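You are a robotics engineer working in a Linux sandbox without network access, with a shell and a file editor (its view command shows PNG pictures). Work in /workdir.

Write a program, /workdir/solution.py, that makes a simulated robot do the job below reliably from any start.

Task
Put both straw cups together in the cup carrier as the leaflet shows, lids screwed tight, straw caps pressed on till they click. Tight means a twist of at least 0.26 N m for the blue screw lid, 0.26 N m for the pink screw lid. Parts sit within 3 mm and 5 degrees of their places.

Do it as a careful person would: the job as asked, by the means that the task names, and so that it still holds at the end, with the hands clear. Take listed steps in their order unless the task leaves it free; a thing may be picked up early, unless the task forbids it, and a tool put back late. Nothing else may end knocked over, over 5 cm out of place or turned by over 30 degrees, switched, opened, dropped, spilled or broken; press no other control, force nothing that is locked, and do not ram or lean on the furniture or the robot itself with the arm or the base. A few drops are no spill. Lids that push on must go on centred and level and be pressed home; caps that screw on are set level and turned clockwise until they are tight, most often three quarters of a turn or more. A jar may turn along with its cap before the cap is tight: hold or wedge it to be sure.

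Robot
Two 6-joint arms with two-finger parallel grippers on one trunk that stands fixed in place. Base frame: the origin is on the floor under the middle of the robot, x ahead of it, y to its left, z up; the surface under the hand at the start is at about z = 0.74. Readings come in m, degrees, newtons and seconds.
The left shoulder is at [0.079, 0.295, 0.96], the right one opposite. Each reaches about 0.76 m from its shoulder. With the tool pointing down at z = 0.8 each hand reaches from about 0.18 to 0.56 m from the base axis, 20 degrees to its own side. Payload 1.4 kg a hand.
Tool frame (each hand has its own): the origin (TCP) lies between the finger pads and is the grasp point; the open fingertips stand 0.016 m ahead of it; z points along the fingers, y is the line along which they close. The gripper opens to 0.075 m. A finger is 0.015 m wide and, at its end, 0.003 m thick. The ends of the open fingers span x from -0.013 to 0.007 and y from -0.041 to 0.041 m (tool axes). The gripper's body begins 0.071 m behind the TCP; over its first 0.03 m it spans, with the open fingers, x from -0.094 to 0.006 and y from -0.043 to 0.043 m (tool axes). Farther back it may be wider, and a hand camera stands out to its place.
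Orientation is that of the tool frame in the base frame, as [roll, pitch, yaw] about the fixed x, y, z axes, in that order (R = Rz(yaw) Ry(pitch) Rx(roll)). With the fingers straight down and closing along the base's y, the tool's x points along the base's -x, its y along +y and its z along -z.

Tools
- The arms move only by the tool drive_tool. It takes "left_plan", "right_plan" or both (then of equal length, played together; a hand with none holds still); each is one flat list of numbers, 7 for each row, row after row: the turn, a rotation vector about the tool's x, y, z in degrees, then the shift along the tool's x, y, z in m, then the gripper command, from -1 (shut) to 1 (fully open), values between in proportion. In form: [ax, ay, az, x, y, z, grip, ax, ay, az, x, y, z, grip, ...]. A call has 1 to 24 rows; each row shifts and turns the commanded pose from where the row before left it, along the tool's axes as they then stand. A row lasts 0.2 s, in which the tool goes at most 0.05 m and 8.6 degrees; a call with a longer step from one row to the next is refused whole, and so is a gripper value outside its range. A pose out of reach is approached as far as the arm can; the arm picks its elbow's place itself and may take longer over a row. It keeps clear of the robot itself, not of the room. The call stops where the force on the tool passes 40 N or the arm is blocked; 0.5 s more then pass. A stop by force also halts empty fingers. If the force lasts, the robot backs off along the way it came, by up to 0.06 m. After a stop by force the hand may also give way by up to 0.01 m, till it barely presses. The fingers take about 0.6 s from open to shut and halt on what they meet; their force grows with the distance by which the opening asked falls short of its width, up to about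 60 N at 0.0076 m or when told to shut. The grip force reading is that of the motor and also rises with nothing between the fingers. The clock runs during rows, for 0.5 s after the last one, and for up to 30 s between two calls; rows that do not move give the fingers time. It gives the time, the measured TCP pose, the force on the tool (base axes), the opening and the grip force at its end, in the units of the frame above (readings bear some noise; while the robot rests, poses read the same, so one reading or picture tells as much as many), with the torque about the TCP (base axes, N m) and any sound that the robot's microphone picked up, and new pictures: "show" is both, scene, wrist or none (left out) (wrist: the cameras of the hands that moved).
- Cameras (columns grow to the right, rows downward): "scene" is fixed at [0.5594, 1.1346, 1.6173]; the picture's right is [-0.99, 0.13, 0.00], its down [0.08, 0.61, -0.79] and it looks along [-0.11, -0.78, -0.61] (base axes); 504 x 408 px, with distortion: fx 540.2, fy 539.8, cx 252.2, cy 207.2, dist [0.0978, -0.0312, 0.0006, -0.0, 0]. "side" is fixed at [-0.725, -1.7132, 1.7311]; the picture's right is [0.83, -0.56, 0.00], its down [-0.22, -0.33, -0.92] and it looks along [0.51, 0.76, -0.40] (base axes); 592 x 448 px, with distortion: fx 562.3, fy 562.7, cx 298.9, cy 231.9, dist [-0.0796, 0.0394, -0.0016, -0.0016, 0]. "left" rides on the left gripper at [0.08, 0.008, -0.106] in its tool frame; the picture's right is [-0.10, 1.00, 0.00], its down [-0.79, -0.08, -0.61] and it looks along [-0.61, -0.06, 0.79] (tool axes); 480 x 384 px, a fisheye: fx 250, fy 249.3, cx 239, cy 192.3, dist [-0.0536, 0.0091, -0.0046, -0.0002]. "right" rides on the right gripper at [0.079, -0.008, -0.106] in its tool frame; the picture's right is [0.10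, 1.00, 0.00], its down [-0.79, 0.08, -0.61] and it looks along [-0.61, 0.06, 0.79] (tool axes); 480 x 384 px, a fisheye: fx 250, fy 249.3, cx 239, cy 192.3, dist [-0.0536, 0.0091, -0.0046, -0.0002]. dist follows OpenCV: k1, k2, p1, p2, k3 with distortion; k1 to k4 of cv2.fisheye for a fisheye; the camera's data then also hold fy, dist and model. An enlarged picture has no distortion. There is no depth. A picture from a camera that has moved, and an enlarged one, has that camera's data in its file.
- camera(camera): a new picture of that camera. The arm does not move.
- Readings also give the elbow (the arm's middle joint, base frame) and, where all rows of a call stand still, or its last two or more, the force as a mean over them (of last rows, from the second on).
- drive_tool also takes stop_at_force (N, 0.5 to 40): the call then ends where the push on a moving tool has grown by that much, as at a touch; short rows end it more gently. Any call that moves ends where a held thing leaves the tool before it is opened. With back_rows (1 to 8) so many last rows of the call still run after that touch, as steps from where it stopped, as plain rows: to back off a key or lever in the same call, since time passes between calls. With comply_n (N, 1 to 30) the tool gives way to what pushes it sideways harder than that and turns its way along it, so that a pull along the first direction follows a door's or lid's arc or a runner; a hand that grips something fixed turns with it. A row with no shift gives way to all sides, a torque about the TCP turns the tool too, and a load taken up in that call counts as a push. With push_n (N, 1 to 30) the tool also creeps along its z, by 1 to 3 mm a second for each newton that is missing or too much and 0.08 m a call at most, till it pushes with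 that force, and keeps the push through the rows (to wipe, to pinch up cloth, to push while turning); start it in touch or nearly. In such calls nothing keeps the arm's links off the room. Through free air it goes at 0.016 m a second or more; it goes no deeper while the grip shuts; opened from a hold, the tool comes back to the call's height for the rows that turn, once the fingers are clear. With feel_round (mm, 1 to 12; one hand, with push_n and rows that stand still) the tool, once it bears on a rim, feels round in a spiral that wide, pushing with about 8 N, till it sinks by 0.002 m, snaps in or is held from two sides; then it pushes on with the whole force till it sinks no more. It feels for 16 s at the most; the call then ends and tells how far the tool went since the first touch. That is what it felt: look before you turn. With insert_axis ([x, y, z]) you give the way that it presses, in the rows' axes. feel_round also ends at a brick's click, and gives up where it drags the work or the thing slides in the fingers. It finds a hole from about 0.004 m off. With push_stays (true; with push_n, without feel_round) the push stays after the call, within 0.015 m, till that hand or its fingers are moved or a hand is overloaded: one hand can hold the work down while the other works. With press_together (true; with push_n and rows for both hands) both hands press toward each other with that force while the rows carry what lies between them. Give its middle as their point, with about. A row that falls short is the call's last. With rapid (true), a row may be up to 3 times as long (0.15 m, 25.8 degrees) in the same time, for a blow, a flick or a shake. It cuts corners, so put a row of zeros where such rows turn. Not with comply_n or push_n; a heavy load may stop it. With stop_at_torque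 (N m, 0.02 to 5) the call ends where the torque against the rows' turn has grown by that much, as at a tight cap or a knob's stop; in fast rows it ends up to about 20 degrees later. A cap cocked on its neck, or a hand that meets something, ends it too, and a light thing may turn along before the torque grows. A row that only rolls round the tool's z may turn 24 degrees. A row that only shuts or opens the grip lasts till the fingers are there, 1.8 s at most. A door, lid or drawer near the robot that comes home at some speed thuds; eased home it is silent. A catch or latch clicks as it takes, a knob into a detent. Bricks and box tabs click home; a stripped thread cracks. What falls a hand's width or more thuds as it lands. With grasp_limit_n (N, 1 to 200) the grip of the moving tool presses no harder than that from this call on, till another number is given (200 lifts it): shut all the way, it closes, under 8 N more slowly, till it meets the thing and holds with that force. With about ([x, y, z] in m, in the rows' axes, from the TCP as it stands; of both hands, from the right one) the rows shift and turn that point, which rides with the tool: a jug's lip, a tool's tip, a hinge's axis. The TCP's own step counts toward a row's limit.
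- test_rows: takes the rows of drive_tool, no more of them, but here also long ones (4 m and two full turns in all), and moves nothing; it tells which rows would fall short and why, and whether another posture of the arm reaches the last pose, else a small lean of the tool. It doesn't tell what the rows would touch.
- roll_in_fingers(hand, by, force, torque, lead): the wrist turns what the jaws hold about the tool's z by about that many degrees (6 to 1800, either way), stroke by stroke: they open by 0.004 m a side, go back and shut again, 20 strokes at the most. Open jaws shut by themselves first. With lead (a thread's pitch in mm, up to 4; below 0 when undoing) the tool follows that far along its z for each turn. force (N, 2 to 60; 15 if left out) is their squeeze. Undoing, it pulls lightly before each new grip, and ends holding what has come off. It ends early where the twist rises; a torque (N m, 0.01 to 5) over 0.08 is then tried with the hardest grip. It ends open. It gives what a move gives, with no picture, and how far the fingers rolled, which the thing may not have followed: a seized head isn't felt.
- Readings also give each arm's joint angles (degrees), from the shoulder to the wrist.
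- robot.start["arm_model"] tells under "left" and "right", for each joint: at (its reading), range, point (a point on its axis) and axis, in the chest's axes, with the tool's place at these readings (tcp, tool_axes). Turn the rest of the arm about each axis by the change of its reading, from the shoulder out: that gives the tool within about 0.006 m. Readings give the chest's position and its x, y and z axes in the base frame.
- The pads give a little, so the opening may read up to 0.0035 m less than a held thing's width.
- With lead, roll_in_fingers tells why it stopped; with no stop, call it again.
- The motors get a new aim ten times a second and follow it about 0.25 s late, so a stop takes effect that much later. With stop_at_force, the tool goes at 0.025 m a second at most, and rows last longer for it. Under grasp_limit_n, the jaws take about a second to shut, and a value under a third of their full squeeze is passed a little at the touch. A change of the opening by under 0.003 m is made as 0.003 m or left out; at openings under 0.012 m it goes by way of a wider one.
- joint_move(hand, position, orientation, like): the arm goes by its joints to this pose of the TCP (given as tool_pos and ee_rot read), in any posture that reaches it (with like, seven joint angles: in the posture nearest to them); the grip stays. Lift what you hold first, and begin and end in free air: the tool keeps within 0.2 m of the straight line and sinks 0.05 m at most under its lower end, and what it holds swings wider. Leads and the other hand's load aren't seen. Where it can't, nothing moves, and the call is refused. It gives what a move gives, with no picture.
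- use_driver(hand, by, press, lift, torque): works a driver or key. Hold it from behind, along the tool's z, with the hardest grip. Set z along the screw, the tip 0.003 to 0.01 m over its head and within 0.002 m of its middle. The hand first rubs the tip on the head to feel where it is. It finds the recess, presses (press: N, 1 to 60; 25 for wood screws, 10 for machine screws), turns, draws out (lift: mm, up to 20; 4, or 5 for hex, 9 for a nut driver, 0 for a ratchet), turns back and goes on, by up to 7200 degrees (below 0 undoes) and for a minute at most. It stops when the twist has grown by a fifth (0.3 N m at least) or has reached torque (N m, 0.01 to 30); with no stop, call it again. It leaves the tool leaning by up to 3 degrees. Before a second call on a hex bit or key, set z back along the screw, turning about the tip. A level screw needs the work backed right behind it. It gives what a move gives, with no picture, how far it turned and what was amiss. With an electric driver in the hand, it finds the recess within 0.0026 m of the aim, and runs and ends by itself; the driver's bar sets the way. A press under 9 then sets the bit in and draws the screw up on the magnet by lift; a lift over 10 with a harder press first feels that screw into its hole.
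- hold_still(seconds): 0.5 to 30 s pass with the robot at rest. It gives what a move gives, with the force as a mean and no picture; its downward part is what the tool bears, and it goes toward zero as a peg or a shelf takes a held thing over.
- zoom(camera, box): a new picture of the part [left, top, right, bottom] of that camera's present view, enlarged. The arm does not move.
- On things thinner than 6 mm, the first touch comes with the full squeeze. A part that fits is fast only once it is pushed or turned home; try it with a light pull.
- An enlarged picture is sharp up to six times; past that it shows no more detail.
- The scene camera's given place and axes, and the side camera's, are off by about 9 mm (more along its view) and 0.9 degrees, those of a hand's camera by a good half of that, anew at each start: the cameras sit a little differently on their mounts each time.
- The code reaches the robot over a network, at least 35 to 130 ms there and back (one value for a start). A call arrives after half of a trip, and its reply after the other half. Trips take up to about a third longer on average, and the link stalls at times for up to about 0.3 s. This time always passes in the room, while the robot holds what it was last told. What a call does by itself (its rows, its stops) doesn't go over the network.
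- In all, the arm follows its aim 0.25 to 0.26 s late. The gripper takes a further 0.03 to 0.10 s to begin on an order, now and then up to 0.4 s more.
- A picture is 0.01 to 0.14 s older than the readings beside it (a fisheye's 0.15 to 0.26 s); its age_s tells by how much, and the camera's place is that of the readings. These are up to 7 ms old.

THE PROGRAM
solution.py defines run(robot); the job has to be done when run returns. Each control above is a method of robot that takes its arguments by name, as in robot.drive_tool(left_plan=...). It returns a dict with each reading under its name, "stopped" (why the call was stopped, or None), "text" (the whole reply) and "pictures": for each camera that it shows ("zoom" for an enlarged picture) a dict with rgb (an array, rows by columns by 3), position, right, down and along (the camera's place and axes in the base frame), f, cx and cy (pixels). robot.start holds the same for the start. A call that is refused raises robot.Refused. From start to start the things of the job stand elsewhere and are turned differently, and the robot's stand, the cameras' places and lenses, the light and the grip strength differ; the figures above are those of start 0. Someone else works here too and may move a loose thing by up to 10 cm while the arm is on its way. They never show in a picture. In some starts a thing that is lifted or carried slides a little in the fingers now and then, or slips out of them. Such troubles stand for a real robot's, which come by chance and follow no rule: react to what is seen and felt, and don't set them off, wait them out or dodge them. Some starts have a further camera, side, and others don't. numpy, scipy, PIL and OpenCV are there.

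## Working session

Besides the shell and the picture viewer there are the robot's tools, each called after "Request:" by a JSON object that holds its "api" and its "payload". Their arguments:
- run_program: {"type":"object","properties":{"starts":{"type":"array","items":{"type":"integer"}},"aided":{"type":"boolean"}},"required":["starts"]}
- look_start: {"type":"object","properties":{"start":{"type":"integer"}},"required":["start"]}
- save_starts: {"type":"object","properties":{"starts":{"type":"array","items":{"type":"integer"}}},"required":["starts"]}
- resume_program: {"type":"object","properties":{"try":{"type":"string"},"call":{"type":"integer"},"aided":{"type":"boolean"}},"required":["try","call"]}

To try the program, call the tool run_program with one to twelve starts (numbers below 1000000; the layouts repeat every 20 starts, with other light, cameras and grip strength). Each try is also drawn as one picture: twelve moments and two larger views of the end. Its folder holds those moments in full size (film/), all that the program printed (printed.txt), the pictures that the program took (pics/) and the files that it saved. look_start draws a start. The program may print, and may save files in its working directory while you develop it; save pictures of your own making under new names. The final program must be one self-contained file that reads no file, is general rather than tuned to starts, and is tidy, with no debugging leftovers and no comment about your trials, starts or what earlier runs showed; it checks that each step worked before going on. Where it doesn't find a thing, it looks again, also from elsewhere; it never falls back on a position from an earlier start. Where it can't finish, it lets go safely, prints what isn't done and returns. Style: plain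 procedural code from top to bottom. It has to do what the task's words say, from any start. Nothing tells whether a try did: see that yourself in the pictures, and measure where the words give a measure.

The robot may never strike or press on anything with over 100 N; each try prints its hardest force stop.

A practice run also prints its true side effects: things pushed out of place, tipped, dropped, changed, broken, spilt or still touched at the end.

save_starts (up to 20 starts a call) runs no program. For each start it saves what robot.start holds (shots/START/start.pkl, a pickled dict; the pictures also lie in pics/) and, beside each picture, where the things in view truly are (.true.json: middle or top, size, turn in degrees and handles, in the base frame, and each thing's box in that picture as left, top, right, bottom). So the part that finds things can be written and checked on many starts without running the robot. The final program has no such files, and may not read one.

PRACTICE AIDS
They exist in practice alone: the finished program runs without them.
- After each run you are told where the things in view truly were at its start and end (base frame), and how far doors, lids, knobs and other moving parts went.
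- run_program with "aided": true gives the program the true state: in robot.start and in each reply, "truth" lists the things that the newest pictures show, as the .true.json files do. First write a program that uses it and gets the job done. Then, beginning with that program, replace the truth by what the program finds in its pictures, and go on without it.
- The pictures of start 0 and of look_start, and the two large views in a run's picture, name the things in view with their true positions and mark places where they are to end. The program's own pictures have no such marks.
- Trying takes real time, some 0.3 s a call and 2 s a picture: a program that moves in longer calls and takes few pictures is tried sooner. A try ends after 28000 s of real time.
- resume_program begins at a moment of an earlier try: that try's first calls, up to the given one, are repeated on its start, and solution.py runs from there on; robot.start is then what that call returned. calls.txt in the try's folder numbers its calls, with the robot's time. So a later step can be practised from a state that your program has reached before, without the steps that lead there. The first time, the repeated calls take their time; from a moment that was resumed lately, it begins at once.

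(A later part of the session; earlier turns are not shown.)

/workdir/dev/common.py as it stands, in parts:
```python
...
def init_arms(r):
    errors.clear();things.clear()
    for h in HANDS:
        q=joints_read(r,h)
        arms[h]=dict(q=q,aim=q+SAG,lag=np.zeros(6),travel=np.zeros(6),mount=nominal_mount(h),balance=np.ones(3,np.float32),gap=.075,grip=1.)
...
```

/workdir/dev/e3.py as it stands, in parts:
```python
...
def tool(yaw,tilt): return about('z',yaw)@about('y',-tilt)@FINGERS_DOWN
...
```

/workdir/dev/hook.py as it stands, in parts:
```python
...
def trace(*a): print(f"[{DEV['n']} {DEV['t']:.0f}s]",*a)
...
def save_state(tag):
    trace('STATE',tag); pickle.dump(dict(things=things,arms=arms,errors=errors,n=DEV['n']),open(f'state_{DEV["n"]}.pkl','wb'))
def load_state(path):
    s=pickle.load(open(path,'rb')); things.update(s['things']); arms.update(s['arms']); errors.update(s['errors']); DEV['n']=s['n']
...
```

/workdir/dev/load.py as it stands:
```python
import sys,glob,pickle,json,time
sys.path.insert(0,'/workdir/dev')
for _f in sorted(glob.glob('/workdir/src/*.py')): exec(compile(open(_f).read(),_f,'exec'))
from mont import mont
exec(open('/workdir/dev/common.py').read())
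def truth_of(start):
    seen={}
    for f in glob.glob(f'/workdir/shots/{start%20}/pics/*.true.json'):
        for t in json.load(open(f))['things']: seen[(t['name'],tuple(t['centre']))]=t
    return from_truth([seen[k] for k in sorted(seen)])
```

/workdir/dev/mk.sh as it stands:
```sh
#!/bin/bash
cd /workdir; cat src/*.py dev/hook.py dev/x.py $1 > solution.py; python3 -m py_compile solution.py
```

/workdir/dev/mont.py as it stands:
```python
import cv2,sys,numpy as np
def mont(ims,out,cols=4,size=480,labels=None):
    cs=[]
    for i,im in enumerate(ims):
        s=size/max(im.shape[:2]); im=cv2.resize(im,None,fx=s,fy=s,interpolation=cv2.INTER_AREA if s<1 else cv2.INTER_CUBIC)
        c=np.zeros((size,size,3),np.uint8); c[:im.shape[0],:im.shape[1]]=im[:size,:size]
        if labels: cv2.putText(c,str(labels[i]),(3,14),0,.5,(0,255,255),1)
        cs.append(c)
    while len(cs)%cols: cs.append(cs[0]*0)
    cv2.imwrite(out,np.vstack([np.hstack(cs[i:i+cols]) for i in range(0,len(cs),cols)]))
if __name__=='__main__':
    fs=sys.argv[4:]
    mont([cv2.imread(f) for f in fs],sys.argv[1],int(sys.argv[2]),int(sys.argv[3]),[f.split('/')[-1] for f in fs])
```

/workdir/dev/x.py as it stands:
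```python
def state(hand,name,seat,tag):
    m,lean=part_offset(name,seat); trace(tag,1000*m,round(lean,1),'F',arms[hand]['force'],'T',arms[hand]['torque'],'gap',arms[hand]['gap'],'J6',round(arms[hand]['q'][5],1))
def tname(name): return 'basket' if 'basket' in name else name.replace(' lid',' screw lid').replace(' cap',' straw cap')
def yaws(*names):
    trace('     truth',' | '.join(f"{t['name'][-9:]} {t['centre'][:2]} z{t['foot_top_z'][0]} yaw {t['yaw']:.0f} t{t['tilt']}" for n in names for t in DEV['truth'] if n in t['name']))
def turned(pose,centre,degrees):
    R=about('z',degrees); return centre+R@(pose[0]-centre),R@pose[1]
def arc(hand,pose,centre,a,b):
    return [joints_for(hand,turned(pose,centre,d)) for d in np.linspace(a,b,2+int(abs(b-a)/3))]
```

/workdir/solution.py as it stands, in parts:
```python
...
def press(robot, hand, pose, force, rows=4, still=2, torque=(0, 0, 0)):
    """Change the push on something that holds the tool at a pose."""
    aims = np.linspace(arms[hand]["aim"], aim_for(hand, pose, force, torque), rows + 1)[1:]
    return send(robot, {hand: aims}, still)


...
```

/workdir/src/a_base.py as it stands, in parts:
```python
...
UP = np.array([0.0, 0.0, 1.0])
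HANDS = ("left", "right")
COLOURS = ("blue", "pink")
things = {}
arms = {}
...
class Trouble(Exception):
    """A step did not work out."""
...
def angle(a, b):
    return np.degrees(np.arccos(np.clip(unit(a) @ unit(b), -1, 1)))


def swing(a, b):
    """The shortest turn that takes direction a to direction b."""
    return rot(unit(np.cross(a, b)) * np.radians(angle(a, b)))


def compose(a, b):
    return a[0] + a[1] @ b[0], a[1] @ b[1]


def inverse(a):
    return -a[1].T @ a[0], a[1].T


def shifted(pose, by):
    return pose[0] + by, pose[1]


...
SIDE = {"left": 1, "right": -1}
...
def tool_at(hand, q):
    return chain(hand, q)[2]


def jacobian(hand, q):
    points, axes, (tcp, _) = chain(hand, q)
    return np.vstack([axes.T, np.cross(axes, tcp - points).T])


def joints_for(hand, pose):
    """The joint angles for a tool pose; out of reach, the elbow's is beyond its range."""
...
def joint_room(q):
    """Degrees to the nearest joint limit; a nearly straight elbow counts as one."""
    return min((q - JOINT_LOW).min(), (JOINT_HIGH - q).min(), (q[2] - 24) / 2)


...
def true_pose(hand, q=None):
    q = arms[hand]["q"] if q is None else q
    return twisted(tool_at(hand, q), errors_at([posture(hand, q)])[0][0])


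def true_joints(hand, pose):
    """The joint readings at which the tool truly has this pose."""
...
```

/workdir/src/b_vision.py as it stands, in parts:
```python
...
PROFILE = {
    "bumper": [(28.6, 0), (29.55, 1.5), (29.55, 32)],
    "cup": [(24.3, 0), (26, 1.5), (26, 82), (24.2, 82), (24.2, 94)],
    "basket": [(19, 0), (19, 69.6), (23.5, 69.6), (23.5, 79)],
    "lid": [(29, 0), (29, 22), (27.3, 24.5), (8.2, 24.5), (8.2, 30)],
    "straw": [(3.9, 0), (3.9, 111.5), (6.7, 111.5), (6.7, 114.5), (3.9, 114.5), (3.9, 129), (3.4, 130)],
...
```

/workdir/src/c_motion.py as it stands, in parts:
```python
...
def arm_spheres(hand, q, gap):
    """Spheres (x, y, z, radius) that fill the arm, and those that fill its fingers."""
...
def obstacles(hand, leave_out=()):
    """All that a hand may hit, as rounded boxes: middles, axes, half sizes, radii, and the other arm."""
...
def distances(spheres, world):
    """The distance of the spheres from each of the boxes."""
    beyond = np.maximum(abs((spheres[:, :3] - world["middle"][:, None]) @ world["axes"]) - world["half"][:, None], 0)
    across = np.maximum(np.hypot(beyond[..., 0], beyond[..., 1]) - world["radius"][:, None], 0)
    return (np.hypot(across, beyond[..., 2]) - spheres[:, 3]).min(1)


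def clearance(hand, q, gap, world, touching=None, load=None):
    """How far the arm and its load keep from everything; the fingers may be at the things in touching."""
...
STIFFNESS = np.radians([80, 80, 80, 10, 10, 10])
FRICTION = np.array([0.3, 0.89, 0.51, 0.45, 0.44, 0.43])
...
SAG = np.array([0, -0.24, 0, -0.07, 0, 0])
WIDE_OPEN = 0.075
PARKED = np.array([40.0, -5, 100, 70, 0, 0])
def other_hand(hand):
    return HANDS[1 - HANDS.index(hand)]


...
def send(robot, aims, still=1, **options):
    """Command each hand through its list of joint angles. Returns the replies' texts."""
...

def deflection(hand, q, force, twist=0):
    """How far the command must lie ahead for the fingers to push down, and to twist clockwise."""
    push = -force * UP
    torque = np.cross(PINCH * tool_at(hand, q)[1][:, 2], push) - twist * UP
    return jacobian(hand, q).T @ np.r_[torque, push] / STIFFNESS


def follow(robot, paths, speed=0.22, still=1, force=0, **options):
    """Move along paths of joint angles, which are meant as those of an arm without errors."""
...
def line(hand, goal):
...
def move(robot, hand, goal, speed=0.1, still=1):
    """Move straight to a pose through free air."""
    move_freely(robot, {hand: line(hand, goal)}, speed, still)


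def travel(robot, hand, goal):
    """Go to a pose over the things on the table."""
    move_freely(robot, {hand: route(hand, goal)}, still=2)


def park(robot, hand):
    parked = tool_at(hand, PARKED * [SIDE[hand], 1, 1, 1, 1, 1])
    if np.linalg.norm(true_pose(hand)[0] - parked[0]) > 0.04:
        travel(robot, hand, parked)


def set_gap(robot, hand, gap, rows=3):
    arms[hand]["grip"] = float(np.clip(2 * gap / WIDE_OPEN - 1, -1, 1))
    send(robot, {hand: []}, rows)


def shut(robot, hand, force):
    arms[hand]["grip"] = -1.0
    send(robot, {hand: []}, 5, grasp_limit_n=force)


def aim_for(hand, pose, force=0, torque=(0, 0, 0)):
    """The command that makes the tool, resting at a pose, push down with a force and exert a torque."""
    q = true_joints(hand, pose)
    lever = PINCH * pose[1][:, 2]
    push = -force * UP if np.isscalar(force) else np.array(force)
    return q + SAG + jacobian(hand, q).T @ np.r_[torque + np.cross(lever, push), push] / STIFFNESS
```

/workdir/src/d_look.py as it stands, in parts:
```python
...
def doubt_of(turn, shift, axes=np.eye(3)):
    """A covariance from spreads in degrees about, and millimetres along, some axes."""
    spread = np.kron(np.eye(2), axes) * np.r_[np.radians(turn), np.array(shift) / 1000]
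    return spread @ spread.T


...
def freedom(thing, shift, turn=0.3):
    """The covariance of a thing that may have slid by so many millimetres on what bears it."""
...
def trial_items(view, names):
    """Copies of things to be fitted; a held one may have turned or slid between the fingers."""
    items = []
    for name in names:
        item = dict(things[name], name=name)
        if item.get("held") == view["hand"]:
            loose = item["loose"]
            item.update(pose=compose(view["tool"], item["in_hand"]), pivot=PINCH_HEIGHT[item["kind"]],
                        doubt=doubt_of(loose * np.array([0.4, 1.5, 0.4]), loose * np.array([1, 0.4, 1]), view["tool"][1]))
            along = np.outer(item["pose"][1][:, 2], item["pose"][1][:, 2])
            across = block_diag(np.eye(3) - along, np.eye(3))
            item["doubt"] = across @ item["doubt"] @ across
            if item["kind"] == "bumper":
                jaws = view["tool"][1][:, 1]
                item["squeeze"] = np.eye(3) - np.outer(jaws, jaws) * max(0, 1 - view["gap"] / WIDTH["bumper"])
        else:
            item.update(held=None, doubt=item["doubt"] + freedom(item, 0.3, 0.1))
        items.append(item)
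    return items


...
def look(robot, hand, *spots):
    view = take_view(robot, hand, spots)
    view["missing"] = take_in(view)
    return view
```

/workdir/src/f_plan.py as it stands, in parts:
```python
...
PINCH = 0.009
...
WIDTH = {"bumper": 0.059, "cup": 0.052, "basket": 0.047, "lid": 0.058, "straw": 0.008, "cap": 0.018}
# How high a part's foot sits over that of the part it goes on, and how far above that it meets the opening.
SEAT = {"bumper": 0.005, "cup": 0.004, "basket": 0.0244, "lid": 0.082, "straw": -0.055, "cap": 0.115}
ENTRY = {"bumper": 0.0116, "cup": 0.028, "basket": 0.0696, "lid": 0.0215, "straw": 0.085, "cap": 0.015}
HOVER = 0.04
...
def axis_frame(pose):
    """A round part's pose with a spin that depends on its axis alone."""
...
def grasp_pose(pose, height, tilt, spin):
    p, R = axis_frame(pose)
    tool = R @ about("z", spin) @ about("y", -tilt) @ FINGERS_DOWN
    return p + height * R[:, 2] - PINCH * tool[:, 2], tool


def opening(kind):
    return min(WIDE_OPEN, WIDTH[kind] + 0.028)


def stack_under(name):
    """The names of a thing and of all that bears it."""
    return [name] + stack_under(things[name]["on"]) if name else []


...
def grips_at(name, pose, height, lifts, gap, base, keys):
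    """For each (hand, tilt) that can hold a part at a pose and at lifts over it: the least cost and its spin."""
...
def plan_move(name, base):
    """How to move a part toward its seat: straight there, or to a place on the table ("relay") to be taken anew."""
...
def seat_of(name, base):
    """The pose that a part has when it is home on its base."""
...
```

```bash
cd /workdir; python3 - <<'EOF'
s=open('src/c_motion.py').read()
i=s.index('def aim_for(')
s=s[:i]+'''def press(robot, hand, force, pose=None, rows=4, still=2):
    """Change the push on something that holds the tool at a pose. Returns the reply's text."""
    arm = arms[hand]
    q = arm["q"] if pose is None else true_joints(hand, pose)
    arm["lag"] = np.zeros(6)
    return send(robot, {hand: np.linspace(arm["aim"], q + SAG + deflection(hand, q, force), rows + 1)[1:]}, still)


def unload(robot, hand, pose=None):
    press(robot, hand, 0, pose, 3, 1)
    arms[hand]["lag"] = np.clip(arms[hand]["aim"] - arms[hand]["q"] - SAG, -FRICTION, FRICTION)


'''
s=s.replace('''def deflection(hand, q, force, twist=0):
    """How far the command must lie ahead for the fingers to push down, and to twist clockwise."""
    push = -force * UP
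    torque = np.cross(PINCH * tool_at(hand, q)[1][:, 2], push) - twist * UP
    return jacobian(hand, q).T @ np.r_[torque, push] / STIFFNESS''','''def deflection(hand, q, force):
    """How far the command must lie ahead for the fingers to push down with a force."""
    push = -force * UP
    return jacobian(hand, q).T @ np.r_[np.cross(PINCH * tool_at(hand, q)[1][:, 2], push), push] / STIFFNESS''')
open('src/c_motion.py','w').write(s)
EOF
cat > src/g_skills.py <<'EOF'
# ---------------------------------------------------------------- picking and setting

BUMPER_SQUEEZED = 0.051
GRIP_FORCE = {"cup": 30, "basket": 25, "lid": 40, "straw": 25, "cap": 30}
TOLERANCE = {"bumper": 0.001, "cup": 0.0011, "basket": 0.001, "lid": 0.0009, "straw": 0.0007, "cap": 0.0007}


def pinch_point(tool):
    return tool[0] + PINCH * tool[1][:, 2]


def point_on(thing, height):
    return thing["pose"][0] + height * thing["pose"][1][:, 2]


def reach(robot, hand, goal, speed=0.1, within=0.001):
    """Move to a pose through free air, and again while the readings say that it was missed."""
    for _ in range(3):
        if np.linalg.norm(pinch_point(true_pose(hand)) - pinch_point(goal)) < within:
            break
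        move(robot, hand, goal, speed)


def holding(hand, kind):
    return kind == "bumper" or abs(arms[hand]["gap"] - WIDTH[kind] + 0.001) < 0.005


def grip(robot, name, hand, height, force):
    """Shut the fingers on a part, which then rides with the hand."""
    part = things[name]
    if part["kind"] == "bumper":
        set_gap(robot, hand, BUMPER_SQUEEZED)
    else:
        shut(robot, hand, force)
    if not holding(hand, part["kind"]):
        raise Trouble(f"the fingers missed the {name}")
    p, R = compose(inverse(true_pose(hand)), part["pose"])
    part.update(held=hand, in_hand=(p - (p + height * R[:, 2]) * [0, 1, 0], R), pivot=height, loose=2)


def let_go(robot, name, gap):
    part = things[name]
    hand = part["held"]
    part.update(pose=axis_frame(compose(true_pose(hand), part["in_hand"])), held=None, pivot=0)
    part["doubt"] = freedom(part, 2, 6)
    set_gap(robot, hand, gap)


def approach(robot, name, plan):
    """Bring the open fingers round a part."""
    part, hand = things[name], plan["hand"]

    def grasp():
        return grasp_pose(part["pose"], plan["height"], plan["tilt"], plan["spin"])

    park(robot, other_hand(hand))
    arms[hand]["grip"] = 2 * opening(part["kind"]) / WIDE_OPEN - 1
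    travel(robot, hand, shifted(grasp(), HOVER * UP))
    if name not in look(robot, hand, (point_on(part, plan["height"]), 0.05))["seen"]:
        raise Trouble(f"the {name} is not where it was")
    if np.linalg.norm((true_pose(hand)[0] - grasp()[0])[:2]) > 0.004:
        move(robot, hand, shifted(grasp(), 0.8 * HOVER * UP))
    move(robot, hand, shifted(grasp(), 0.002 * UP))
    if name not in look(robot, hand)["seen"]:
        raise Trouble(f"the {name} is not between the fingers")
    reach(robot, hand, grasp(), within=0.0016)


def pick(robot, name, plan):
    """Grip a part as planned and lift it clear."""
    part, hand = things[name], plan["hand"]
    approach(robot, name, plan)
    grip(robot, name, hand, plan["height"], GRIP_FORCE.get(part["kind"]))
    lift, part["on"] = 0.05 if part["on"] else 0.03, None
    move(robot, hand, shifted(true_pose(hand), lift * UP), 0.07)


def tool_for(name, pose, like):
    """The tool pose, turned much like another, that puts a held part at a pose."""
    p, R = things[name]["in_hand"]
    turned = swing(like[1] @ R[:, 2], pose[1][:, 2]) @ like[1]
    return pose[0] - turned @ p, turned


def part_offset(name, pose):
    """Where a held part's foot is from a pose, and its lean against it."""
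    p, R = compose(true_pose(things[name]["held"]), things[name]["in_hand"])
    return p - pose[0], angle(R[:, 2], pose[1][:, 2])


def check_hold(robot, name, base):
    """Look at a held part and at the opening that it is to enter."""
    part = things[name]
    hand, kind = part["held"], part["kind"]
    view = look(robot, hand, (seat_of(name, base)[0] + ENTRY[kind] * UP, 0.5 * WIDTH[kind] + 0.018))
    if name not in view["seen"] or not holding(hand, kind):
        raise Trouble(f"the {name} is no longer in the fingers")


def align(robot, name, base, like, bias):
    """Bring a held part just over its opening, looking at both until they line up."""
    hand, kind = things[name]["held"], things[name]["kind"]
    for _ in range(5):
        check_hold(robot, name, base)
        over = shifted(seat_of(name, base), bias + (ENTRY[kind] + 0.004) * UP)
        miss, lean = part_offset(name, over)
        trace("align", name, 1000 * miss, round(lean, 1), "in hand", 1000 * things[name]["in_hand"][0])
        if np.hypot(*miss[:2]) < TOLERANCE[kind] and miss[2] < 0.003 and lean < 2:
            return
        if np.hypot(*miss[:2]) > 0.004 and miss[2] > 0.004:
            move(robot, hand, shifted(tool_for(name, over, like), miss[2] * UP))
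        reach(robot, hand, tool_for(name, over, like), 0.05, 0.0006)


def insert(robot, name, base, like):
    """Lower a held part through its opening and down to its seat."""
    hand, kind = things[name]["held"], things[name]["kind"]
    bias = np.zeros(3)
    for _ in range(6):
        align(robot, name, base, like, bias)
        seat = seat_of(name, base)
        for depth in (0.007, 0.011):
            inside = shifted(seat, (ENTRY[kind] - depth) * UP)
            follow(robot, {hand: line(hand, tool_for(name, inside, like))}, 0.04)
            miss = part_offset(name, seat)[0]
            trace("entering", name, 1000 * miss, arms[hand]["force"])
            if miss[2] < ENTRY[kind] - 0.004:
                follow(robot, {hand: line(hand, tool_for(name, seat, like))}, 0.06)
                trace("down", name, 1000 * part_offset(name, seat)[0], arms[hand]["force"])
                return
        check_hold(robot, name, base)
        bias = np.clip(bias - 0.5 * part_offset(name, seat_of(name, base))[0] * [1, 1, 0], -0.002, 0.002)
        unload(robot, hand)
        move(robot, hand, shifted(true_pose(hand), 0.006 * UP), 0.05)
    raise Trouble(f"the {name} does not go in")


def withdraw(robot, name):
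    """Open the fingers a little and take them up and away from a part."""
    hand = things[name]["held"]
    let_go(robot, name, WIDTH[things[name]["kind"]] + 0.014)
    move(robot, hand, shifted(true_pose(hand), 0.035 * UP), 0.08)


EOF
cat >> dev/x.py <<'EOF'
def fetch(robot,name,base):
    for hop in range(3):
        plan=plan_move(name,base); trace(name,plan); hand=plan['hand']; kind=things[name]['kind']
        pick(robot,name,plan); save_state('picked')
        if 'relay' not in plan: break
        like=grasp_pose(plan['relay'],plan['height'],plan['tilt'],plan['place_spin'])
        travel(robot,hand,tool_for(name,shifted(plan['relay'],.03*UP),like)); look(robot,hand)
        follow(robot,{hand:line(hand,tool_for(name,shifted(plan['relay'],-.002*UP),like))},.04); state(hand,name,plan['relay'],'relay down')
        withdraw(robot,name); things[name]['pose']=plan['relay']; look(robot,hand); yaws(tname(name)); trace(things[name]['pose'][0])
    like=grasp_pose(seat_of(name,base),plan['height'],plan['tilt'],plan['place_spin'])
    travel(robot,hand,tool_for(name,shifted(seat_of(name,base),(ENTRY[kind]+.015)*UP),like))
    return like
EOF
cat > dev/e9.py <<'EOF'
@guarded
def run(robot):
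    load_state('/workdir/runs/010_start5/state_180.pkl'); hand='right'; name='pink lid'; base='pink cup'
    T=('pink screw','pink cup','pink bumper','carrier')
    let_go(robot,name,.075); things[name].update(pose=seat_of(name,base),on=base,doubt=doubt_of([0,0,0],[2,2,2]))
    seat=seat_of(name,base); spin=125
    reach(robot,hand,grasp_pose(seat,.012,10,spin)); look(robot,hand); seat=things[name]['pose']
    pose=grasp_pose(seat,.012,10,spin); reach(robot,hand,pose); grip(robot,name,hand,.012,60)
    press(robot,hand,32,pose); state(hand,name,seat,'pressed')
    for d in (0,-20):
        follow(robot,{hand:arc(hand,pose,seat[0],d,d-20)},force=32,still=2); state(hand,name,seat,'turned'); robot.camera(camera=hand); yaws(*T)
    unload(robot,hand,turned(pose,seat[0],-40)); state(hand,name,seat,'unloaded'); withdraw(robot,name); look(robot,hand); yaws(*T); save_state('tight')
    name,base='pink straw','pink lid'; T=('pink straw','pink screw','stand')
    like=fetch(robot,name,base); save_state('fetched'); yaws(*T)
    insert(robot,name,base,like); seat=seat_of(name,base); look(robot,hand); yaws(*T); save_state('inserted')
    for f in (5,15):
        press(robot,hand,f); state(hand,name,seat,f'press {f}'); robot.camera(camera=hand); yaws(*T)
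    unload(robot,hand); things[name]['on']=base; withdraw(robot,name); look(robot,hand,(seat[0]+.11*UP,.04)); yaws(*T); save_state('straw in')
    name,base='pink cap','pink straw'; T=('pink straw','pink screw')
    like=fetch(robot,name,base); save_state('fetched'); yaws(*T); hand=things[name]['held']
    insert(robot,name,base,like); seat=seat_of(name,base); look(robot,hand); yaws(*T); save_state('inserted')
    press(robot,hand,4); state(hand,name,seat,f'press'); unload(robot,hand)
    things[name]['on']=base; withdraw(robot,name); look(robot,hand,(seat[0]+.01*UP,.04)); yaws(*T); save_state('cap on')
    g=grips_at(name,things[name]['pose'],.013,(0,.03),.04,base,[(h,t) for h in HANDS for t in range(0,60,5)])
    k=min(g,key=lambda k:g[k][0]+k[1]/5); hand=k[0]
    approach(robot,name,dict(hand=hand,tilt=k[1],spin=g[k][1],height=.013)); grip(robot,name,hand,.013,50); pose=true_pose(hand); save_state('regripped')
    for f in (6,12,18,24,30,36):
        text=press(robot,hand,f,pose); state(hand,name,seat,f'press {f}'); robot.camera(camera=hand); yaws(*T)
        if 'click' in text: print(text); break
    unload(robot,hand,pose); withdraw(robot,name); look(robot,hand,(seat[0]+.01*UP,.04)); yaws(*T,'pink cup','pink bumper','basket')
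EOF
sed -i 's/pivot=PINCH_HEIGHT\[item\["kind"\]\],//' src/d_look.py; grep -n "in_hand\"\])," src/d_look.py; dev/mk.sh dev/e9.py
```

```text
55:            item.update(pose=compose(view["tool"], item["in_hand"]), 
```

Request:
{"api": "resume_program", "payload": {"try": "010_start5", "call": 180, "aided": true}}

```text
start 5: the program ran to its end; ended at 368 s after 144 calls; force stops 0; side effects: none; picture: runs/012_start5/film.png
truly, at the start (base frame, m): cup carrier middle [0.452, -0.14, 0.748], turned -90.0 degrees; blue bumper middle [0.394, 0.027, 0.756], turned 171.0 degrees; blue cup middle [0.245, -0.013, 0.787], turned -27.0 degrees; fruit basket middle [0.591, 0.222, 0.779], turned -90.0 degrees; blue straw middle [0.555, -0.178, 0.81], turned 13.0 degrees; pink bumper middle [0.392, -0.474, 0.756], turned 13.0 degrees; pink cup middle [0.494, -0.336, 0.787], turned -178.0 degrees; fruit basket middle [0.351, -0.365, 0.779], turned -154.0 degrees; pink straw middle [0.569, -0.237, 0.81], turned 13.0 degrees; blue screw lid middle [0.434, 0.191, 0.755], turned 141.0 degrees; blue straw cap middle [0.594, -0.058, 0.749], turned 21.0 degrees; pink screw lid middle [0.32, -0.282, 0.755], turned -159.0 degrees; pink straw cap middle [0.717, -0.339, 0.749], turned 11.0 degrees; straw stand middle [0.562, -0.208, 0.76], turned -77.0 degrees
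truly, at the end (base frame, m): cup carrier middle [0.452, -0.14, 0.748], turned -90.0 degrees; blue bumper middle [0.394, 0.027, 0.756], turned 171.0 degrees; blue cup middle [0.245, -0.013, 0.787], turned -27.0 degrees; fruit basket middle [0.591, 0.222, 0.779], turned -90.0 degrees; blue straw middle [0.555, -0.178, 0.81], turned 13.0 degrees; pink bumper middle [0.453, -0.193, 0.761], turned 37.0 degrees; pink cup middle [0.454, -0.193, 0.796], turned 135.0 degrees; fruit basket middle [0.453, -0.192, 0.812], turned 174.0 degrees; pink straw middle [0.453, -0.193, 0.842], turned 30.0 degrees; blue screw lid middle [0.434, 0.191, 0.755], turned 141.0 degrees; blue straw cap middle [0.594, -0.058, 0.749], turned 21.0 degrees; pink screw lid middle [0.454, -0.193, 0.846], turned -3.0 degrees; pink straw cap middle [0.453, -0.193, 0.903], turned -91.0 degrees; straw stand middle [0.562, -0.208, 0.76], turned -77.0 degrees; leaflet middle [0.749, -0.025, 0.873], turned -95.0 degrees
s]   look r innov [ 0.1  0.1  0.2  0.2 -2.1  0.1] carrier:315/0.9 bstraw:92/0.9 pbumper:94/0.6 pcup:38/0.4 bcap:42/0.9 plid:224/0.6 pcap:76/0.3 stand:47/0.7 MISSING ['pink straw']
[305 347s]   look r innov [ 0.   0.   0.3  0.   1.3 -0.3] carrier:209/1.0 bstraw:82/0.9 pbumper:52/0.5 pcup:41/0.4 bcap:42/0.8 plid:110/0.7 pcap:38/0.6 stand:26/1.0 
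[307 351s] STATE regripped
[308 353s] press 6 [ 0.11 -0.71 -0.67] 0.3 F [1.3 0.6 4.3] T [0.   0.02 0.  ] gap 0.0169 J6 -68.4
[309 353s]      truth ink straw [0.454, -0.193] z0.777 yaw 30 t0 | straw cap [0.454, -0.193] z0.892 yaw -92 t0 | screw lid [0.454, -0.193] z0.831 yaw -3 t0
[310 355s] press 12 [-0.57 -1.1  -2.17] 0.6 F [-1.5  0.2  9.2] T [-0.01 -0.04  0.04] gap 0.0169 J6 -68.5
[311 355s]      truth ink straw [0.454, -0.193] z0.776 yaw 30 t0 | straw cap [0.454, -0.193] z0.892 yaw -92 t0 | screw lid [0.454, -0.193] z0.83 yaw -3 t0
[312 357s] press 18 [-1.25 -1.19 -3.34] 0.7 F [-4.5 -0.4 13.8] T [ 0.06 -0.03 -0.01] gap 0.0169 J6 -68.4
[313 357s]      truth ink straw [0.454, -0.193] z0.776 yaw 30 t0 | straw cap [0.453, -0.193] z0.891 yaw -92 t0 | screw lid [0.454, -0.193] z0.83 yaw -3 t0
[314 359s]    TEXT heard: snap
[314 359s] press 24 [-1.06 -1.68 -4.96] 0.8 F [ 1.   0.2 20.3] T [0.04 0.02 0.02] gap 0.0169 J6 -68.4
[315 359s]      truth ink straw [0.453, -0.193] z0.776 yaw 30 t0 | straw cap [0.453, -0.193] z0.891 yaw -91 t0 | screw lid [0.454, -0.193] z0.83 yaw -3 t0
[316 361s] press 30 [-2.75 -2.09 -7.6 ] 1.2 F [ 1.3 -0.6 26.3] T [ 0.04 -0.01 -0.03] gap 0.0169 J6 -68.3
[317 361s]      truth ink straw [0.453, -0.193] z0.776 yaw 30 t0 | straw cap [0.453, -0.193] z0.89 yaw -91 t0 | screw lid [0.454, -0.193] z0.83 yaw -3 t0
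[318 363s] press 36 [ -4.03  -2.21 -11.92] 2.0 F [ 1.3  1.  30.6] T [ 0.05 -0.04 -0.02] gap 0.0169 J6 -68.3
[319 363s]      truth ink straw [0.453, -0.194] z0.776 yaw 30 t0 | straw cap [0.453, -0.193] z0.89 yaw -91 t0 | screw lid [0.454, -0.193] z0.83 yaw -3 t0
[324 368s]   look r innov [-0.  -0.1 -0.1  0.4 -0.3 -0.1] carrier:256/0.9 bstraw:81/0.9 pbumper:65/0.6 pcup:41/0.7 bcap:42/0.8 plid:245/0.5 stand:39/0.9 MISSING ['pink cap', 'pink straw']
[324 368s]      truth ink straw [0.453, -0.193] z0.777 yaw 30 t0 | straw cap [0.453, -0.193] z0.891 yaw -91 t0 | screw lid [0.454, -0.193] z0.831 yaw -3 t0 | pink cup [0.454, -0.193] z0.749 yaw 135 t0 | nk bumper [0.453, -0.193] z0.745 yaw 37 t0 | it basket [0.591, 0.222] z0.74 yaw -90 t0 | it basket [0.453, -0.192] z0.773 yaw 174 t0
[324 368s] real 602
```

```bash
cd /workdir; cut -c1-200 runs/012*/printed.txt | grep -v "  look"
```

```text
[188 229s] pressed [ -7.32  -0.04 -11.82] 2.1 F [-0.3  1.4 26.5] T [ 0.   -0.18 -0.01] gap 0.0562 J6 109.6
[189 231s] turned [ -6.62   1.27 -10.55] 1.8 F [ 0.9 -0.3 25.8] T [0.11 0.06 0.23] gap 0.0562 J6 90.9
[190 231s]      truth screw lid [0.452, -0.193] z0.83 yaw 18 t0 | pink cup [0.452, -0.193] z0.749 yaw 154 t0 | nk bumper [0.453, -0.193] z0.745 yaw 41 t0 | p carrier [0.452, -0.14] z0.74 yaw -90 t0
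[191 233s] turned [ -5.34   0.52 -11.79] 2.2 F [ 1.   0.1 27.2] T [ 0.05 -0.06  0.25] gap 0.0562 J6 70.8
[192 233s]      truth screw lid [0.453, -0.193] z0.83 yaw -2 t0 | pink cup [0.453, -0.193] z0.749 yaw 136 t0 | nk bumper [0.453, -0.193] z0.745 yaw 38 t0 | p carrier [0.452, -0.14] z0.74 yaw -90 t0
[193 234s] unloaded [ 0.11  1.29 -1.24] 0.7 F [3.2 0.9 0.5] T [0.01 0.06 0.08] gap 0.0562 J6 69.7
[196 237s]      truth screw lid [0.453, -0.193] z0.831 yaw -3 t0 | pink cup [0.453, -0.193] z0.749 yaw 135 t0 | nk bumper [0.453, -0.193] z0.745 yaw 37 t0 | p carrier [0.452, -0.14] z0.74 yaw -90 t0
[196 237s] STATE tight
[196 237s] pink straw {'hand': 'right', 'tilt': 20, 'height': 0.1245, 'spin': 0, 'place_spin': 15, 'cost': 0.24369003516430432}
[204 251s] STATE picked
[205 254s] STATE fetched
[205 254s]      truth ink straw [0.569, -0.237] z0.745 yaw 13 t0 | straw cap [0.717, -0.339] z0.74 yaw 11 t89 | screw lid [0.453, -0.193] z0.831 yaw -3 t0 | raw stand [0.562, -0.208] z0.74 yaw -77 t0
[207 254s] align pink straw [-0.54 -1.58 14.21] 0.9 in hand [ 46.36   0.1  127.82]
[212 258s] align pink straw [-0.92  0.53 -0.21] 0.6 in hand [ 47.44   0.02 127.43]
[217 261s] align pink straw [-0.38  1.39 -0.43] 0.3 in hand [ 47.9    0.02 127.25]
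[222 265s] align pink straw [-1.51 -0.54 -0.69] 0.3 in hand [ 48.2   -0.06 127.02]
[227 269s] align pink straw [2.85 1.46 1.07] 0.7 in hand [ 47.52   0.01 127.29]
[231 274s] entering pink straw [ 2.05  0.88 85.13] [3.9 2.1 4.9]
[232 275s] entering pink straw [11.64  3.61 84.11] [2.2 1.7 6.3]
[238 279s] align pink straw [ 8.94  3.2  -0.16] 0.2 in hand [ 51.81  -0.08 125.21]
[243 283s] align pink straw [ 0.53 -1.24 -0.36] 0.2 in hand [ 51.86   0.05 125.24]
[247 285s] align pink straw [-0.8  -0.26  0.1 ] 0.3 in hand [ 52.83   0.09 124.83]
[249 285s] align pink straw [-1.52 -0.49  0.12] 0.6 in hand [ 53.57   0.08 124.5 ]
[251 285s] align pink straw [-1.92 -0.64  0.06] 0.9 in hand [ 54.     0.06 124.31]
[252 288s] entering pink straw [-0.44  0.49 80.13] [3.6 0.8 2.1]
[253 291s] down pink straw [ 0.51 -0.55  0.74] [-0.4 -0.2  2.9]
[254 291s]      truth ink straw [0.455, -0.193] z0.777 yaw 30 t1 | straw cap [0.717, -0.339] z0.74 yaw 11 t89 | screw lid [0.454, -0.193] z0.831 yaw -3 t0 | raw stand [0.562, -0.208] z0.74 yaw -77 t0
[254 291s] STATE inserted
[255 293s] press 5 [0.84 0.73 0.16] 0.2 F [-2.6 -0.6  3.4] T [ 0.09 -0.14 -0.01] gap 0.0067 J6 1.1
[256 293s]      truth ink straw [0.455, -0.193] z0.777 yaw 30 t1 | straw cap [0.717, -0.339] z0.74 yaw 11 t89 | screw lid [0.454, -0.193] z0.83 yaw -3 t0 | raw stand [0.562, -0.208] z0.74 yaw -77 t0
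[257 295s] press 15 [-3.37  1.52 -2.03] 0.5 F [-3.9 -1.  13. ] T [ 0.03 -0.11  0.01] gap 0.0067 J6 1.0
[258 295s]      truth ink straw [0.454, -0.193] z0.777 yaw 30 t1 | straw cap [0.717, -0.339] z0.74 yaw 11 t89 | screw lid [0.454, -0.193] z0.83 yaw -3 t0 | raw stand [0.562, -0.208] z0.74 yaw -77 t0
[263 300s]      truth ink straw [0.454, -0.194] z0.777 yaw 30 t0 | straw cap [0.717, -0.339] z0.74 yaw 11 t89 | screw lid [0.454, -0.193] z0.831 yaw -3 t0 | raw stand [0.562, -0.208] z0.74 yaw -77 t0
[263 300s] STATE straw in
[263 300s] pink cap {'hand': 'right', 'tilt': -45, 'height': 0.011, 'spin': -180, 'place_spin': -90, 'cost': 7.511705086913621}
[273 314s] STATE picked
[274 320s] STATE fetched
[274 320s]      truth ink straw [0.454, -0.194] z0.777 yaw 30 t0 | straw cap [0.717, -0.339] z0.74 yaw 11 t89 | screw lid [0.454, -0.193] z0.831 yaw -3 t0
[276 320s] align pink cap [ 1.83 -1.66 11.81] 1.5 in hand [-4.2   0.26 15.02]
[281 324s] align pink cap [ 1.48 -0.58 -0.81] 0.1 in hand [-4.19  0.23 14.96]
[286 328s] align pink cap [ 1.12 -0.26 -0.46] 0.1 in hand [-4.17  0.25 14.89]
[291 331s] align pink cap [ 0.63 -0.27  0.31] 0.1 in hand [-4.2   0.36 14.79]
[292 333s] entering pink cap [-0.05  0.48  6.28] [-1.9  0.5  1.4]
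[293 334s] down pink cap [ 0.72  0.07 -0.16] [-0.7  0.3  1.7]
[294 334s]      truth ink straw [0.454, -0.193] z0.777 yaw 30 t0 | straw cap [0.454, -0.193] z0.892 yaw -90 t2 | screw lid [0.454, -0.193] z0.831 yaw -3 t0
[294 334s] STATE inserted
[295 337s] press [ 0.84  1.81 -0.05] 0.5 F [0.  0.4 3.5] T [ 0.01  0.04 -0.01] gap 0.017 J6 -77.9
[300 341s]      truth ink straw [0.454, -0.193] z0.777 yaw 30 t0 | straw cap [0.454, -0.193] z0.892 yaw -91 t0 | screw lid [0.454, -0.193] z0.831 yaw -3 t0
[300 341s] STATE cap on
[307 351s] STATE regripped
[308 353s] press 6 [ 0.11 -0.71 -0.67] 0.3 F [1.3 0.6 4.3] T [0.   0.02 0.  ] gap 0.0169 J6 -68.4
[309 353s]      truth ink straw [0.454, -0.193] z0.777 yaw 30 t0 | straw cap [0.454, -0.193] z0.892 yaw -92 t0 | screw lid [0.454, -0.193] z0.831 yaw -3 t0
[310 355s] press 12 [-0.57 -1.1  -2.17] 0.6 F [-1.5  0.2  9.2] T [-0.01 -0.04  0.04] gap 0.0169 J6 -68.5
[311 355s]      truth ink straw [0.454, -0.193] z0.776 yaw 30 t0 | straw cap [0.454, -0.193] z0.892 yaw -92 t0 | screw lid [0.454, -0.193] z0.83 yaw -3 t0
[312 357s] press 18 [-1.25 -1.19 -3.34] 0.7 F [-4.5 -0.4 13.8] T [ 0.06 -0.03 -0.01] gap 0.0169 J6 -68.4
[313 357s]      truth ink straw [0.454, -0.193] z0.776 yaw 30 t0 | straw cap [0.453, -0.193] z0.891 yaw -92 t0 | screw lid [0.454, -0.193] z0.83 yaw -3 t0
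[314 359s]    TEXT heard: snap
[314 359s] press 24 [-1.06 -1.68 -4.96] 0.8 F [ 1.   0.2 20.3] T [0.04 0.02 0.02] gap 0.0169 J6 -68.4
[315 359s]      truth ink straw [0.453, -0.193] z0.776 yaw 30 t0 | straw cap [0.453, -0.193] z0.891 yaw -91 t0 | screw lid [0.454, -0.193] z0.83 yaw -3 t0
[316 361s] press 30 [-2.75 -2.09 -7.6 ] 1.2 F [ 1.3 -0.6 26.3] T [ 0.04 -0.01 -0.03] gap 0.0169 J6 -68.3
[317 361s]      truth ink straw [0.453, -0.193] z0.776 yaw 30 t0 | straw cap [0.453, -0.193] z0.89 yaw -91 t0 | screw lid [0.454, -0.193] z0.83 yaw -3 t0
[318 363s] press 36 [ -4.03  -2.21 -11.92] 2.0 F [ 1.3  1.  30.6] T [ 0.05 -0.04 -0.02] gap 0.0169 J6 -68.3
[319 363s]      truth ink straw [0.453, -0.194] z0.776 yaw 30 t0 | straw cap [0.453, -0.193] z0.89 yaw -91 t0 | screw lid [0.454, -0.193] z0.83 yaw -3 t0
[324 368s]      truth ink straw [0.453, -0.193] z0.777 yaw 30 t0 | straw cap [0.453, -0.193] z0.891 yaw -91 t0 | screw lid [0.454, -0.193] z0.831 yaw -3 t0 | pink cup [0.454, -0.193] z0.749 yaw 135 t0
[324 368s] real 602
```

```bash
cd /workdir
sed -i 's/"straw": -0.055, "cap": 0.115}/"straw": -0.054, "cap": 0.1145}/; s/"straw": 0.085, "cap": 0.015}/"straw": 0.084, "cap": 0.0155}/' src/f_plan.py
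cat > dev/t20.py <<'EOF'
exec(open('/workdir/dev/load.py').read())
def build(upto):
    for kind in PROFILE:
        for i,c in enumerate(COLOURS):
            name=f'{c} {kind}' if kind!='basket' else f'basket {i+1}'
            base={'bumper':'carrier','cup':f'{c} bumper','basket':f'{c} cup','lid':f'{c} cup','straw':f'{c} lid','cap':f'{c} straw'}[kind]
            things[name].update(pose=seat_of(name,base),on=base)
            if name==upto: return
def sph(h,q,gap): return np.vstack(arm_spheres(h,q,gap))
def gapbetween(a,b): return (cdist(a[:,:3],b[:,:3])-a[:,3:]-b[:,3]).min()
if __name__=='__main__':
  for s in map(int,sys.argv[1:]):
    for c in COLOURS:
        r=pickle.load(open(f'/workdir/shots/{s}/start.pkl','rb')); init_arms(r); things.update(truth_of(s))
        if len([k for k in things if k!='leaflet'])<14: continue
        for h in HANDS: arms[h]['q']=PARKED*[SIDE[h]*2,1,1,1,1,1]
        build(f'{c} lid'); t0=time.time(); best=(-1,)
        for holder in HANDS:
            turner=other_hand(holder); H=[];T=[]
            w=obstacles(holder,[f'{c} cup'])
            for height in (.048,.056,.064):
                for tilt in (-75,-70,-65,-60,-55,-50,-45,60,65,70):
                    for spin in range(-180,180,10):
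                        q=joints_for(holder,grasp_pose(things[f'{c} cup']['pose'],height,tilt,spin))
                        if joint_room(q)<6: continue
                        f=min(clearance(holder,q,.07,w,[f'{c} bumper',f'{c} lid','basket 1' if c=='blue' else 'basket 2']),
                              .008+distances(arm_spheres(holder,q,.052)[1],w)[w['names']==f'{c} lid'].min())
                        if f>.004: H.append((f,height,tilt,spin,sph(holder,q,.052),q))
            w=obstacles(turner,[f'{c} lid'])
            for tilt in (-30,-15,0,15,30,45,55):
                for spin in range(-180,180,15):
                    qs=[joints_for(turner,grasp_pose(things[f'{c} lid']['pose'],.013,tilt,spin+d)) for d in (0,-25)]
                    if min(map(joint_room,qs))<6 or abs(qs[0]-qs[1]).max()>60: continue
                    f=min(clearance(turner,q,.075,w,stack_under(f'{c} lid')) for q in qs)
                    if f>.004: T.append((f,tilt,spin,np.vstack([sph(turner,q,.075) for q in qs])))
            for h in sorted(H,key=lambda x:-x[0])[:60]:
                for t in T:
                    if min(h[0],t[0])>best[0]:
                        g=min(h[0],t[0],gapbetween(h[4],t[3]))
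                        if g>best[0]: best=(g,holder,len(H),h[:4],t[:3],h[5].round(0))
        print(s,c,things[f'{c} cup']['pose'][0][:2],f'{1000*best[0]:.0f}',[np.round(b,3) if isinstance(b,tuple) else b for b in best[1:]],f'{time.time()-t0:.0f}s',flush=True)
EOF
sed -i 's/^if __name__==.__main__.:/if len(sys.argv)>1 and sys.argv[0].endswith("t20.py"):/' dev/t20.py
(python3 dev/t20.py 0 1 2 3 4 5 6 7 8 9 > /tmp/a.txt 2>&1 &  python3 dev/t20.py 10 12 13 14 15 16 17 18 19 > /tmp/b.txt 2>&1; wait); cat /tmp/a.txt /tmp/b.txt | sed 's/array//g; s/  */ /g'
```

```text
0 blue [ 0.43 -0.1 ] 14 ['right', 102, ([ 0.02, 0.05, -60. , -70. ]), ([ 0.01, 45. , -30. ]), ([ 5., 66., 75., 63., 57., -62.])] 1s
0 pink [ 0.33 -0.08] 14 ['right', 116, ([ 0.01, 0.05, -60. , -80. ]), ([ 0.01, 45. , -45. ]), ([ 9., 44., 126., 13., 60., -87.])] 1s
1 blue [0.36 0.06] 14 ['left', 217, ([ 0.02, 0.05, -55. , 60. ]), ([ 0.01, 45. , 60. ]), ([-14., 56., 92., 53., -52., 64.])] 1s
1 pink [0.46 0.03] 14 ['left', 77, ([ 0.02, 0.05, -55. , 60. ]), ([ 0.01, 45. , 60. ]), ([-15., 81., 39., 81., -52., 64.])] 1s
2 blue [ 0.37 -0.11] 14 ['right', 239, ([ 0.02, 0.05, -60. , -80. ]), ([ 0.01, 45. , -45. ]), ([ 3., 50., 111., 30., 59., -77.])] 1s
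2 pink [ 0.48 -0.11] 14 ['right', 71, ([ 0.02, 0.05, -50. , -70. ]), ([ 0.01, 45. , -60. ]), ([ 4., 69., 59., 69., 47., -66.])] 1s
3 blue [0.53 0.06] -7 ['right', 76, ([ 0.01, 0.06, 70. , 60. ]), ([ 0.01, 45. , -75. ]), ([ 31., 49., 103., -40., 27., 11.])] 1s
3 pink [0.54 0.16] 14 ['left', 116, ([ 0.02, 0.05, -60. , 90. ]), ([ 0.01, 55. , 60. ]), ([ 5., 72., 60., 56., -60., 81.])] 1s
4 blue [ 0.3 -0.06] 14 ['left', 121, ([ 0.02, 0.06, -65. , 50. ]), ([ 0.01, 30. , 75. ]), ([-33., 63., 84., 49., -64., 73.])] 1s
4 pink [ 0.33 -0.16] 14 ['right', 138, ([ 0.02, 0.05, -60. , -100. ]), ([ 0.01, 45. , -105. ]), ([ -9., 38., 144., -4., 60., -93.])] 1s
5 blue [ 0.46 -0.09] 14 ['left', 133, ([ 0.02, 0.05, -60. , 70. ]), ([ 0.01, 45. , 60. ]), ([-26., 72., 60., 37., -59., 102.])] 1s
5 pink [ 0.46 -0.19] 14 ['right', 154, ([ 0.02, 0.05, -60. , -90. ]), ([ 0.01, 45. , -45. ]), ([ -9., 58., 91., 46., 59., -72.])] 1s
6 blue [ 0.35 -0.1 ] 14 ['right', 88, ([ 0.01, 0.05, -60. , -50. ]), ([ 0.01, 45. , -45. ]), ([ 9., 67., 77., 78., 48., -40.])] 1s
6 pink [ 0.3 -0.19] 14 ['right', 157, ([ 0.02, 0.05, -55. , -60. ]), ([ 0.01, 45. , -60. ]), ([ -6., 51., 108., 61., 41., -38.])] 1s
7 blue [ 0.37 -0.01] 14 ['left', 163, ([ 0.02, 0.05, -55. , 60. ]), ([ 0.01, 45. , 60. ]), ([-23., 58., 86., 46., -54., 78.])] 1s
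7 pink [ 0.37 -0.11] 14 ['right', 174, ([ 0.02, 0.05, -55. , -50. ]), ([ 0.01, 45. , -45. ]), ([ 8., 65., 75., 77., 44., -42.])] 1s
8 blue [ 0.3 -0.01] 14 ['right', 59, ([ 0.01, 0.05, -50. , -70. ]), ([ 0.01, 45. , -60. ]), ([ 26., 39., 123., 11., 50., -99.])] 1s
8 pink [0.4 0.01] 14 ['right', 91, ([ 0.02, 0.05, -55. , -50. ]), ([ 0.01, 45. , -30. ]), ([ 22., 79., 45., 80., 51., -61.])] 1s
9 blue [ 0.35 -0.12] 14 ['right', 247, ([ 0.02, 0.05, -55. , -60. ]), ([ 0.01, 45. , -45. ]), ([ 6., 56., 93., 61., 48., -52.])] 1s
9 pink [ 0.45 -0.07] 14 ['right', 99, ([ 0.02, 0.05, -60. , -70. ]), ([ 0.01, 45. , -30. ]), ([ 8., 68., 69., 62., 58., -67.])] 1s
10 blue [0.46 0.16] 14 ['left', 142, ([ 0.02, 0.05, -60. , 90. ]), ([ 0.01, 55. , 60. ]), ([ 5., 57., 94., 38., -60., 80.])] 1s
10 pink [0.45 0.06] 12 ['right', 142, ([ 0.01, 0.06, -70. , 160. ]), ([ 0.01, -15. , 75. ]), ([ 62., 66., 80., 14., -69., 112.])] 1s
12 blue [ 0.34 -0.11] 14 ['left', 124, ([ 0.02, 0.05, -55. , 60. ]), ([ 0.01, 45. , 60. ]), ([-35., 59., 84., 29., -55., 99.])] 1s
12 pink [ 0.35 -0.21] 14 ['right', 149, ([ 0.02, 0.05, -60. , -60. ]), ([ 0.01, 45. , -30. ]), ([ -9., 65., 84., 79., 42., -32.])] 1s
13 blue [ 0.41 -0.06] 14 ['left', 185, ([ 0.02, 0.05, -60. , 70. ]), ([ 0.01, 45. , 60. ]), ([-26., 62., 83., 25., -59., 101.])] 1s
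13 pink [ 0.49 -0.13] 14 ['right', 113, ([ 0.02, 0.05, -55. , -70. ]), ([ 0.01, 45. , -60. ]), ([ 1., 79., 44., 82., 51., -60.])] 1s
14 blue [ 0.45 -0.06] 14 ['left', 170, ([ 0.02, 0.05, -60. , 70. ]), ([ 0.01, 45. , 60. ]), ([-23., 69., 67., 39., -60., 97.])] 1s
14 pink [ 0.46 -0.16] 14 ['right', 145, ([ 0.02, 0.05, -60. , -80. ]), ([ 0.01, 55. , -15. ]), ([ -4., 65., 76., 61., 57., -63.])] 1s
15 blue [0.42 0.07] 9 ['left', 98, ([ 0.01, 0.05, -45. , 50. ]), ([ 0.01, 55. , 60. ]), ([-14., 71., 53., 80., -39., 55.])] 1s
15 pink [0.37 0.16] 14 ['left', 242, ([ 0.02, 0.05, -55. , 60. ]), ([ 0.01, 45. , 75. ]), ([ 1., 61., 83., 72., -45., 44.])] 1s
16 blue [0.46 0.01] 14 ['left', 143, ([ 0.02, 0.05, -55. , 60. ]), ([ 0.01, 45. , 60. ]), ([-16., 81., 39., 79., -53., 67.])] 1s
16 pink [ 0.46 -0.09] 13 ['left', 46, ([ 0.01, 0.06, -70. , -160. ]), ([ 0.01, -15. , 120. ]), ([ -64., 73., 64., 26., 69., -108.])] 1s
17 blue [0.35 0.01] 14 ['left', 204, ([ 0.02, 0.05, -55. , 50. ]), ([ 0.01, 45. , 60. ]), ([-22., 64., 76., 65., -51., 60.])] 1s
17 pink [ 0.43 -0.05] 14 ['left', 72, ([ 0.02, 0.05, -60. , 60. ]), ([ 0.01, 45. , 45. ]), ([-24., 80., 44., 67., -59., 77.])] 1s
18 blue [0.45 0.04] 14 ['left', 146, ([ 0.02, 0.05, -55. , 60. ]), ([ 0.01, 45. , 60. ]), ([-13., 79., 43., 80., -52., 62.])] 1s
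18 pink [ 0.45 -0.06] 14 ['right', 154, ([ 0.02, 0.05, -60. , -80. ]), ([ 0.01, 45. , -45. ]), ([ 9., 58., 91., 32., 60., -89.])] 1s
19 blue [0.46 0.01] 14 ['left', 123, ([ 0.02, 0.05, -60. , 70. ]), ([ 0.01, 45. , 60. ]), ([-15., 69., 66., 52., -60., 81.])] 1s
19 pink [ 0.46 -0.09] 13 ['left', 52, ([ 0.01, 0.06, -70. , -160. ]), ([ 0.01, -15. , 120. ]), ([ -64., 73., 64., 26., 69., -108.])] 1s
```

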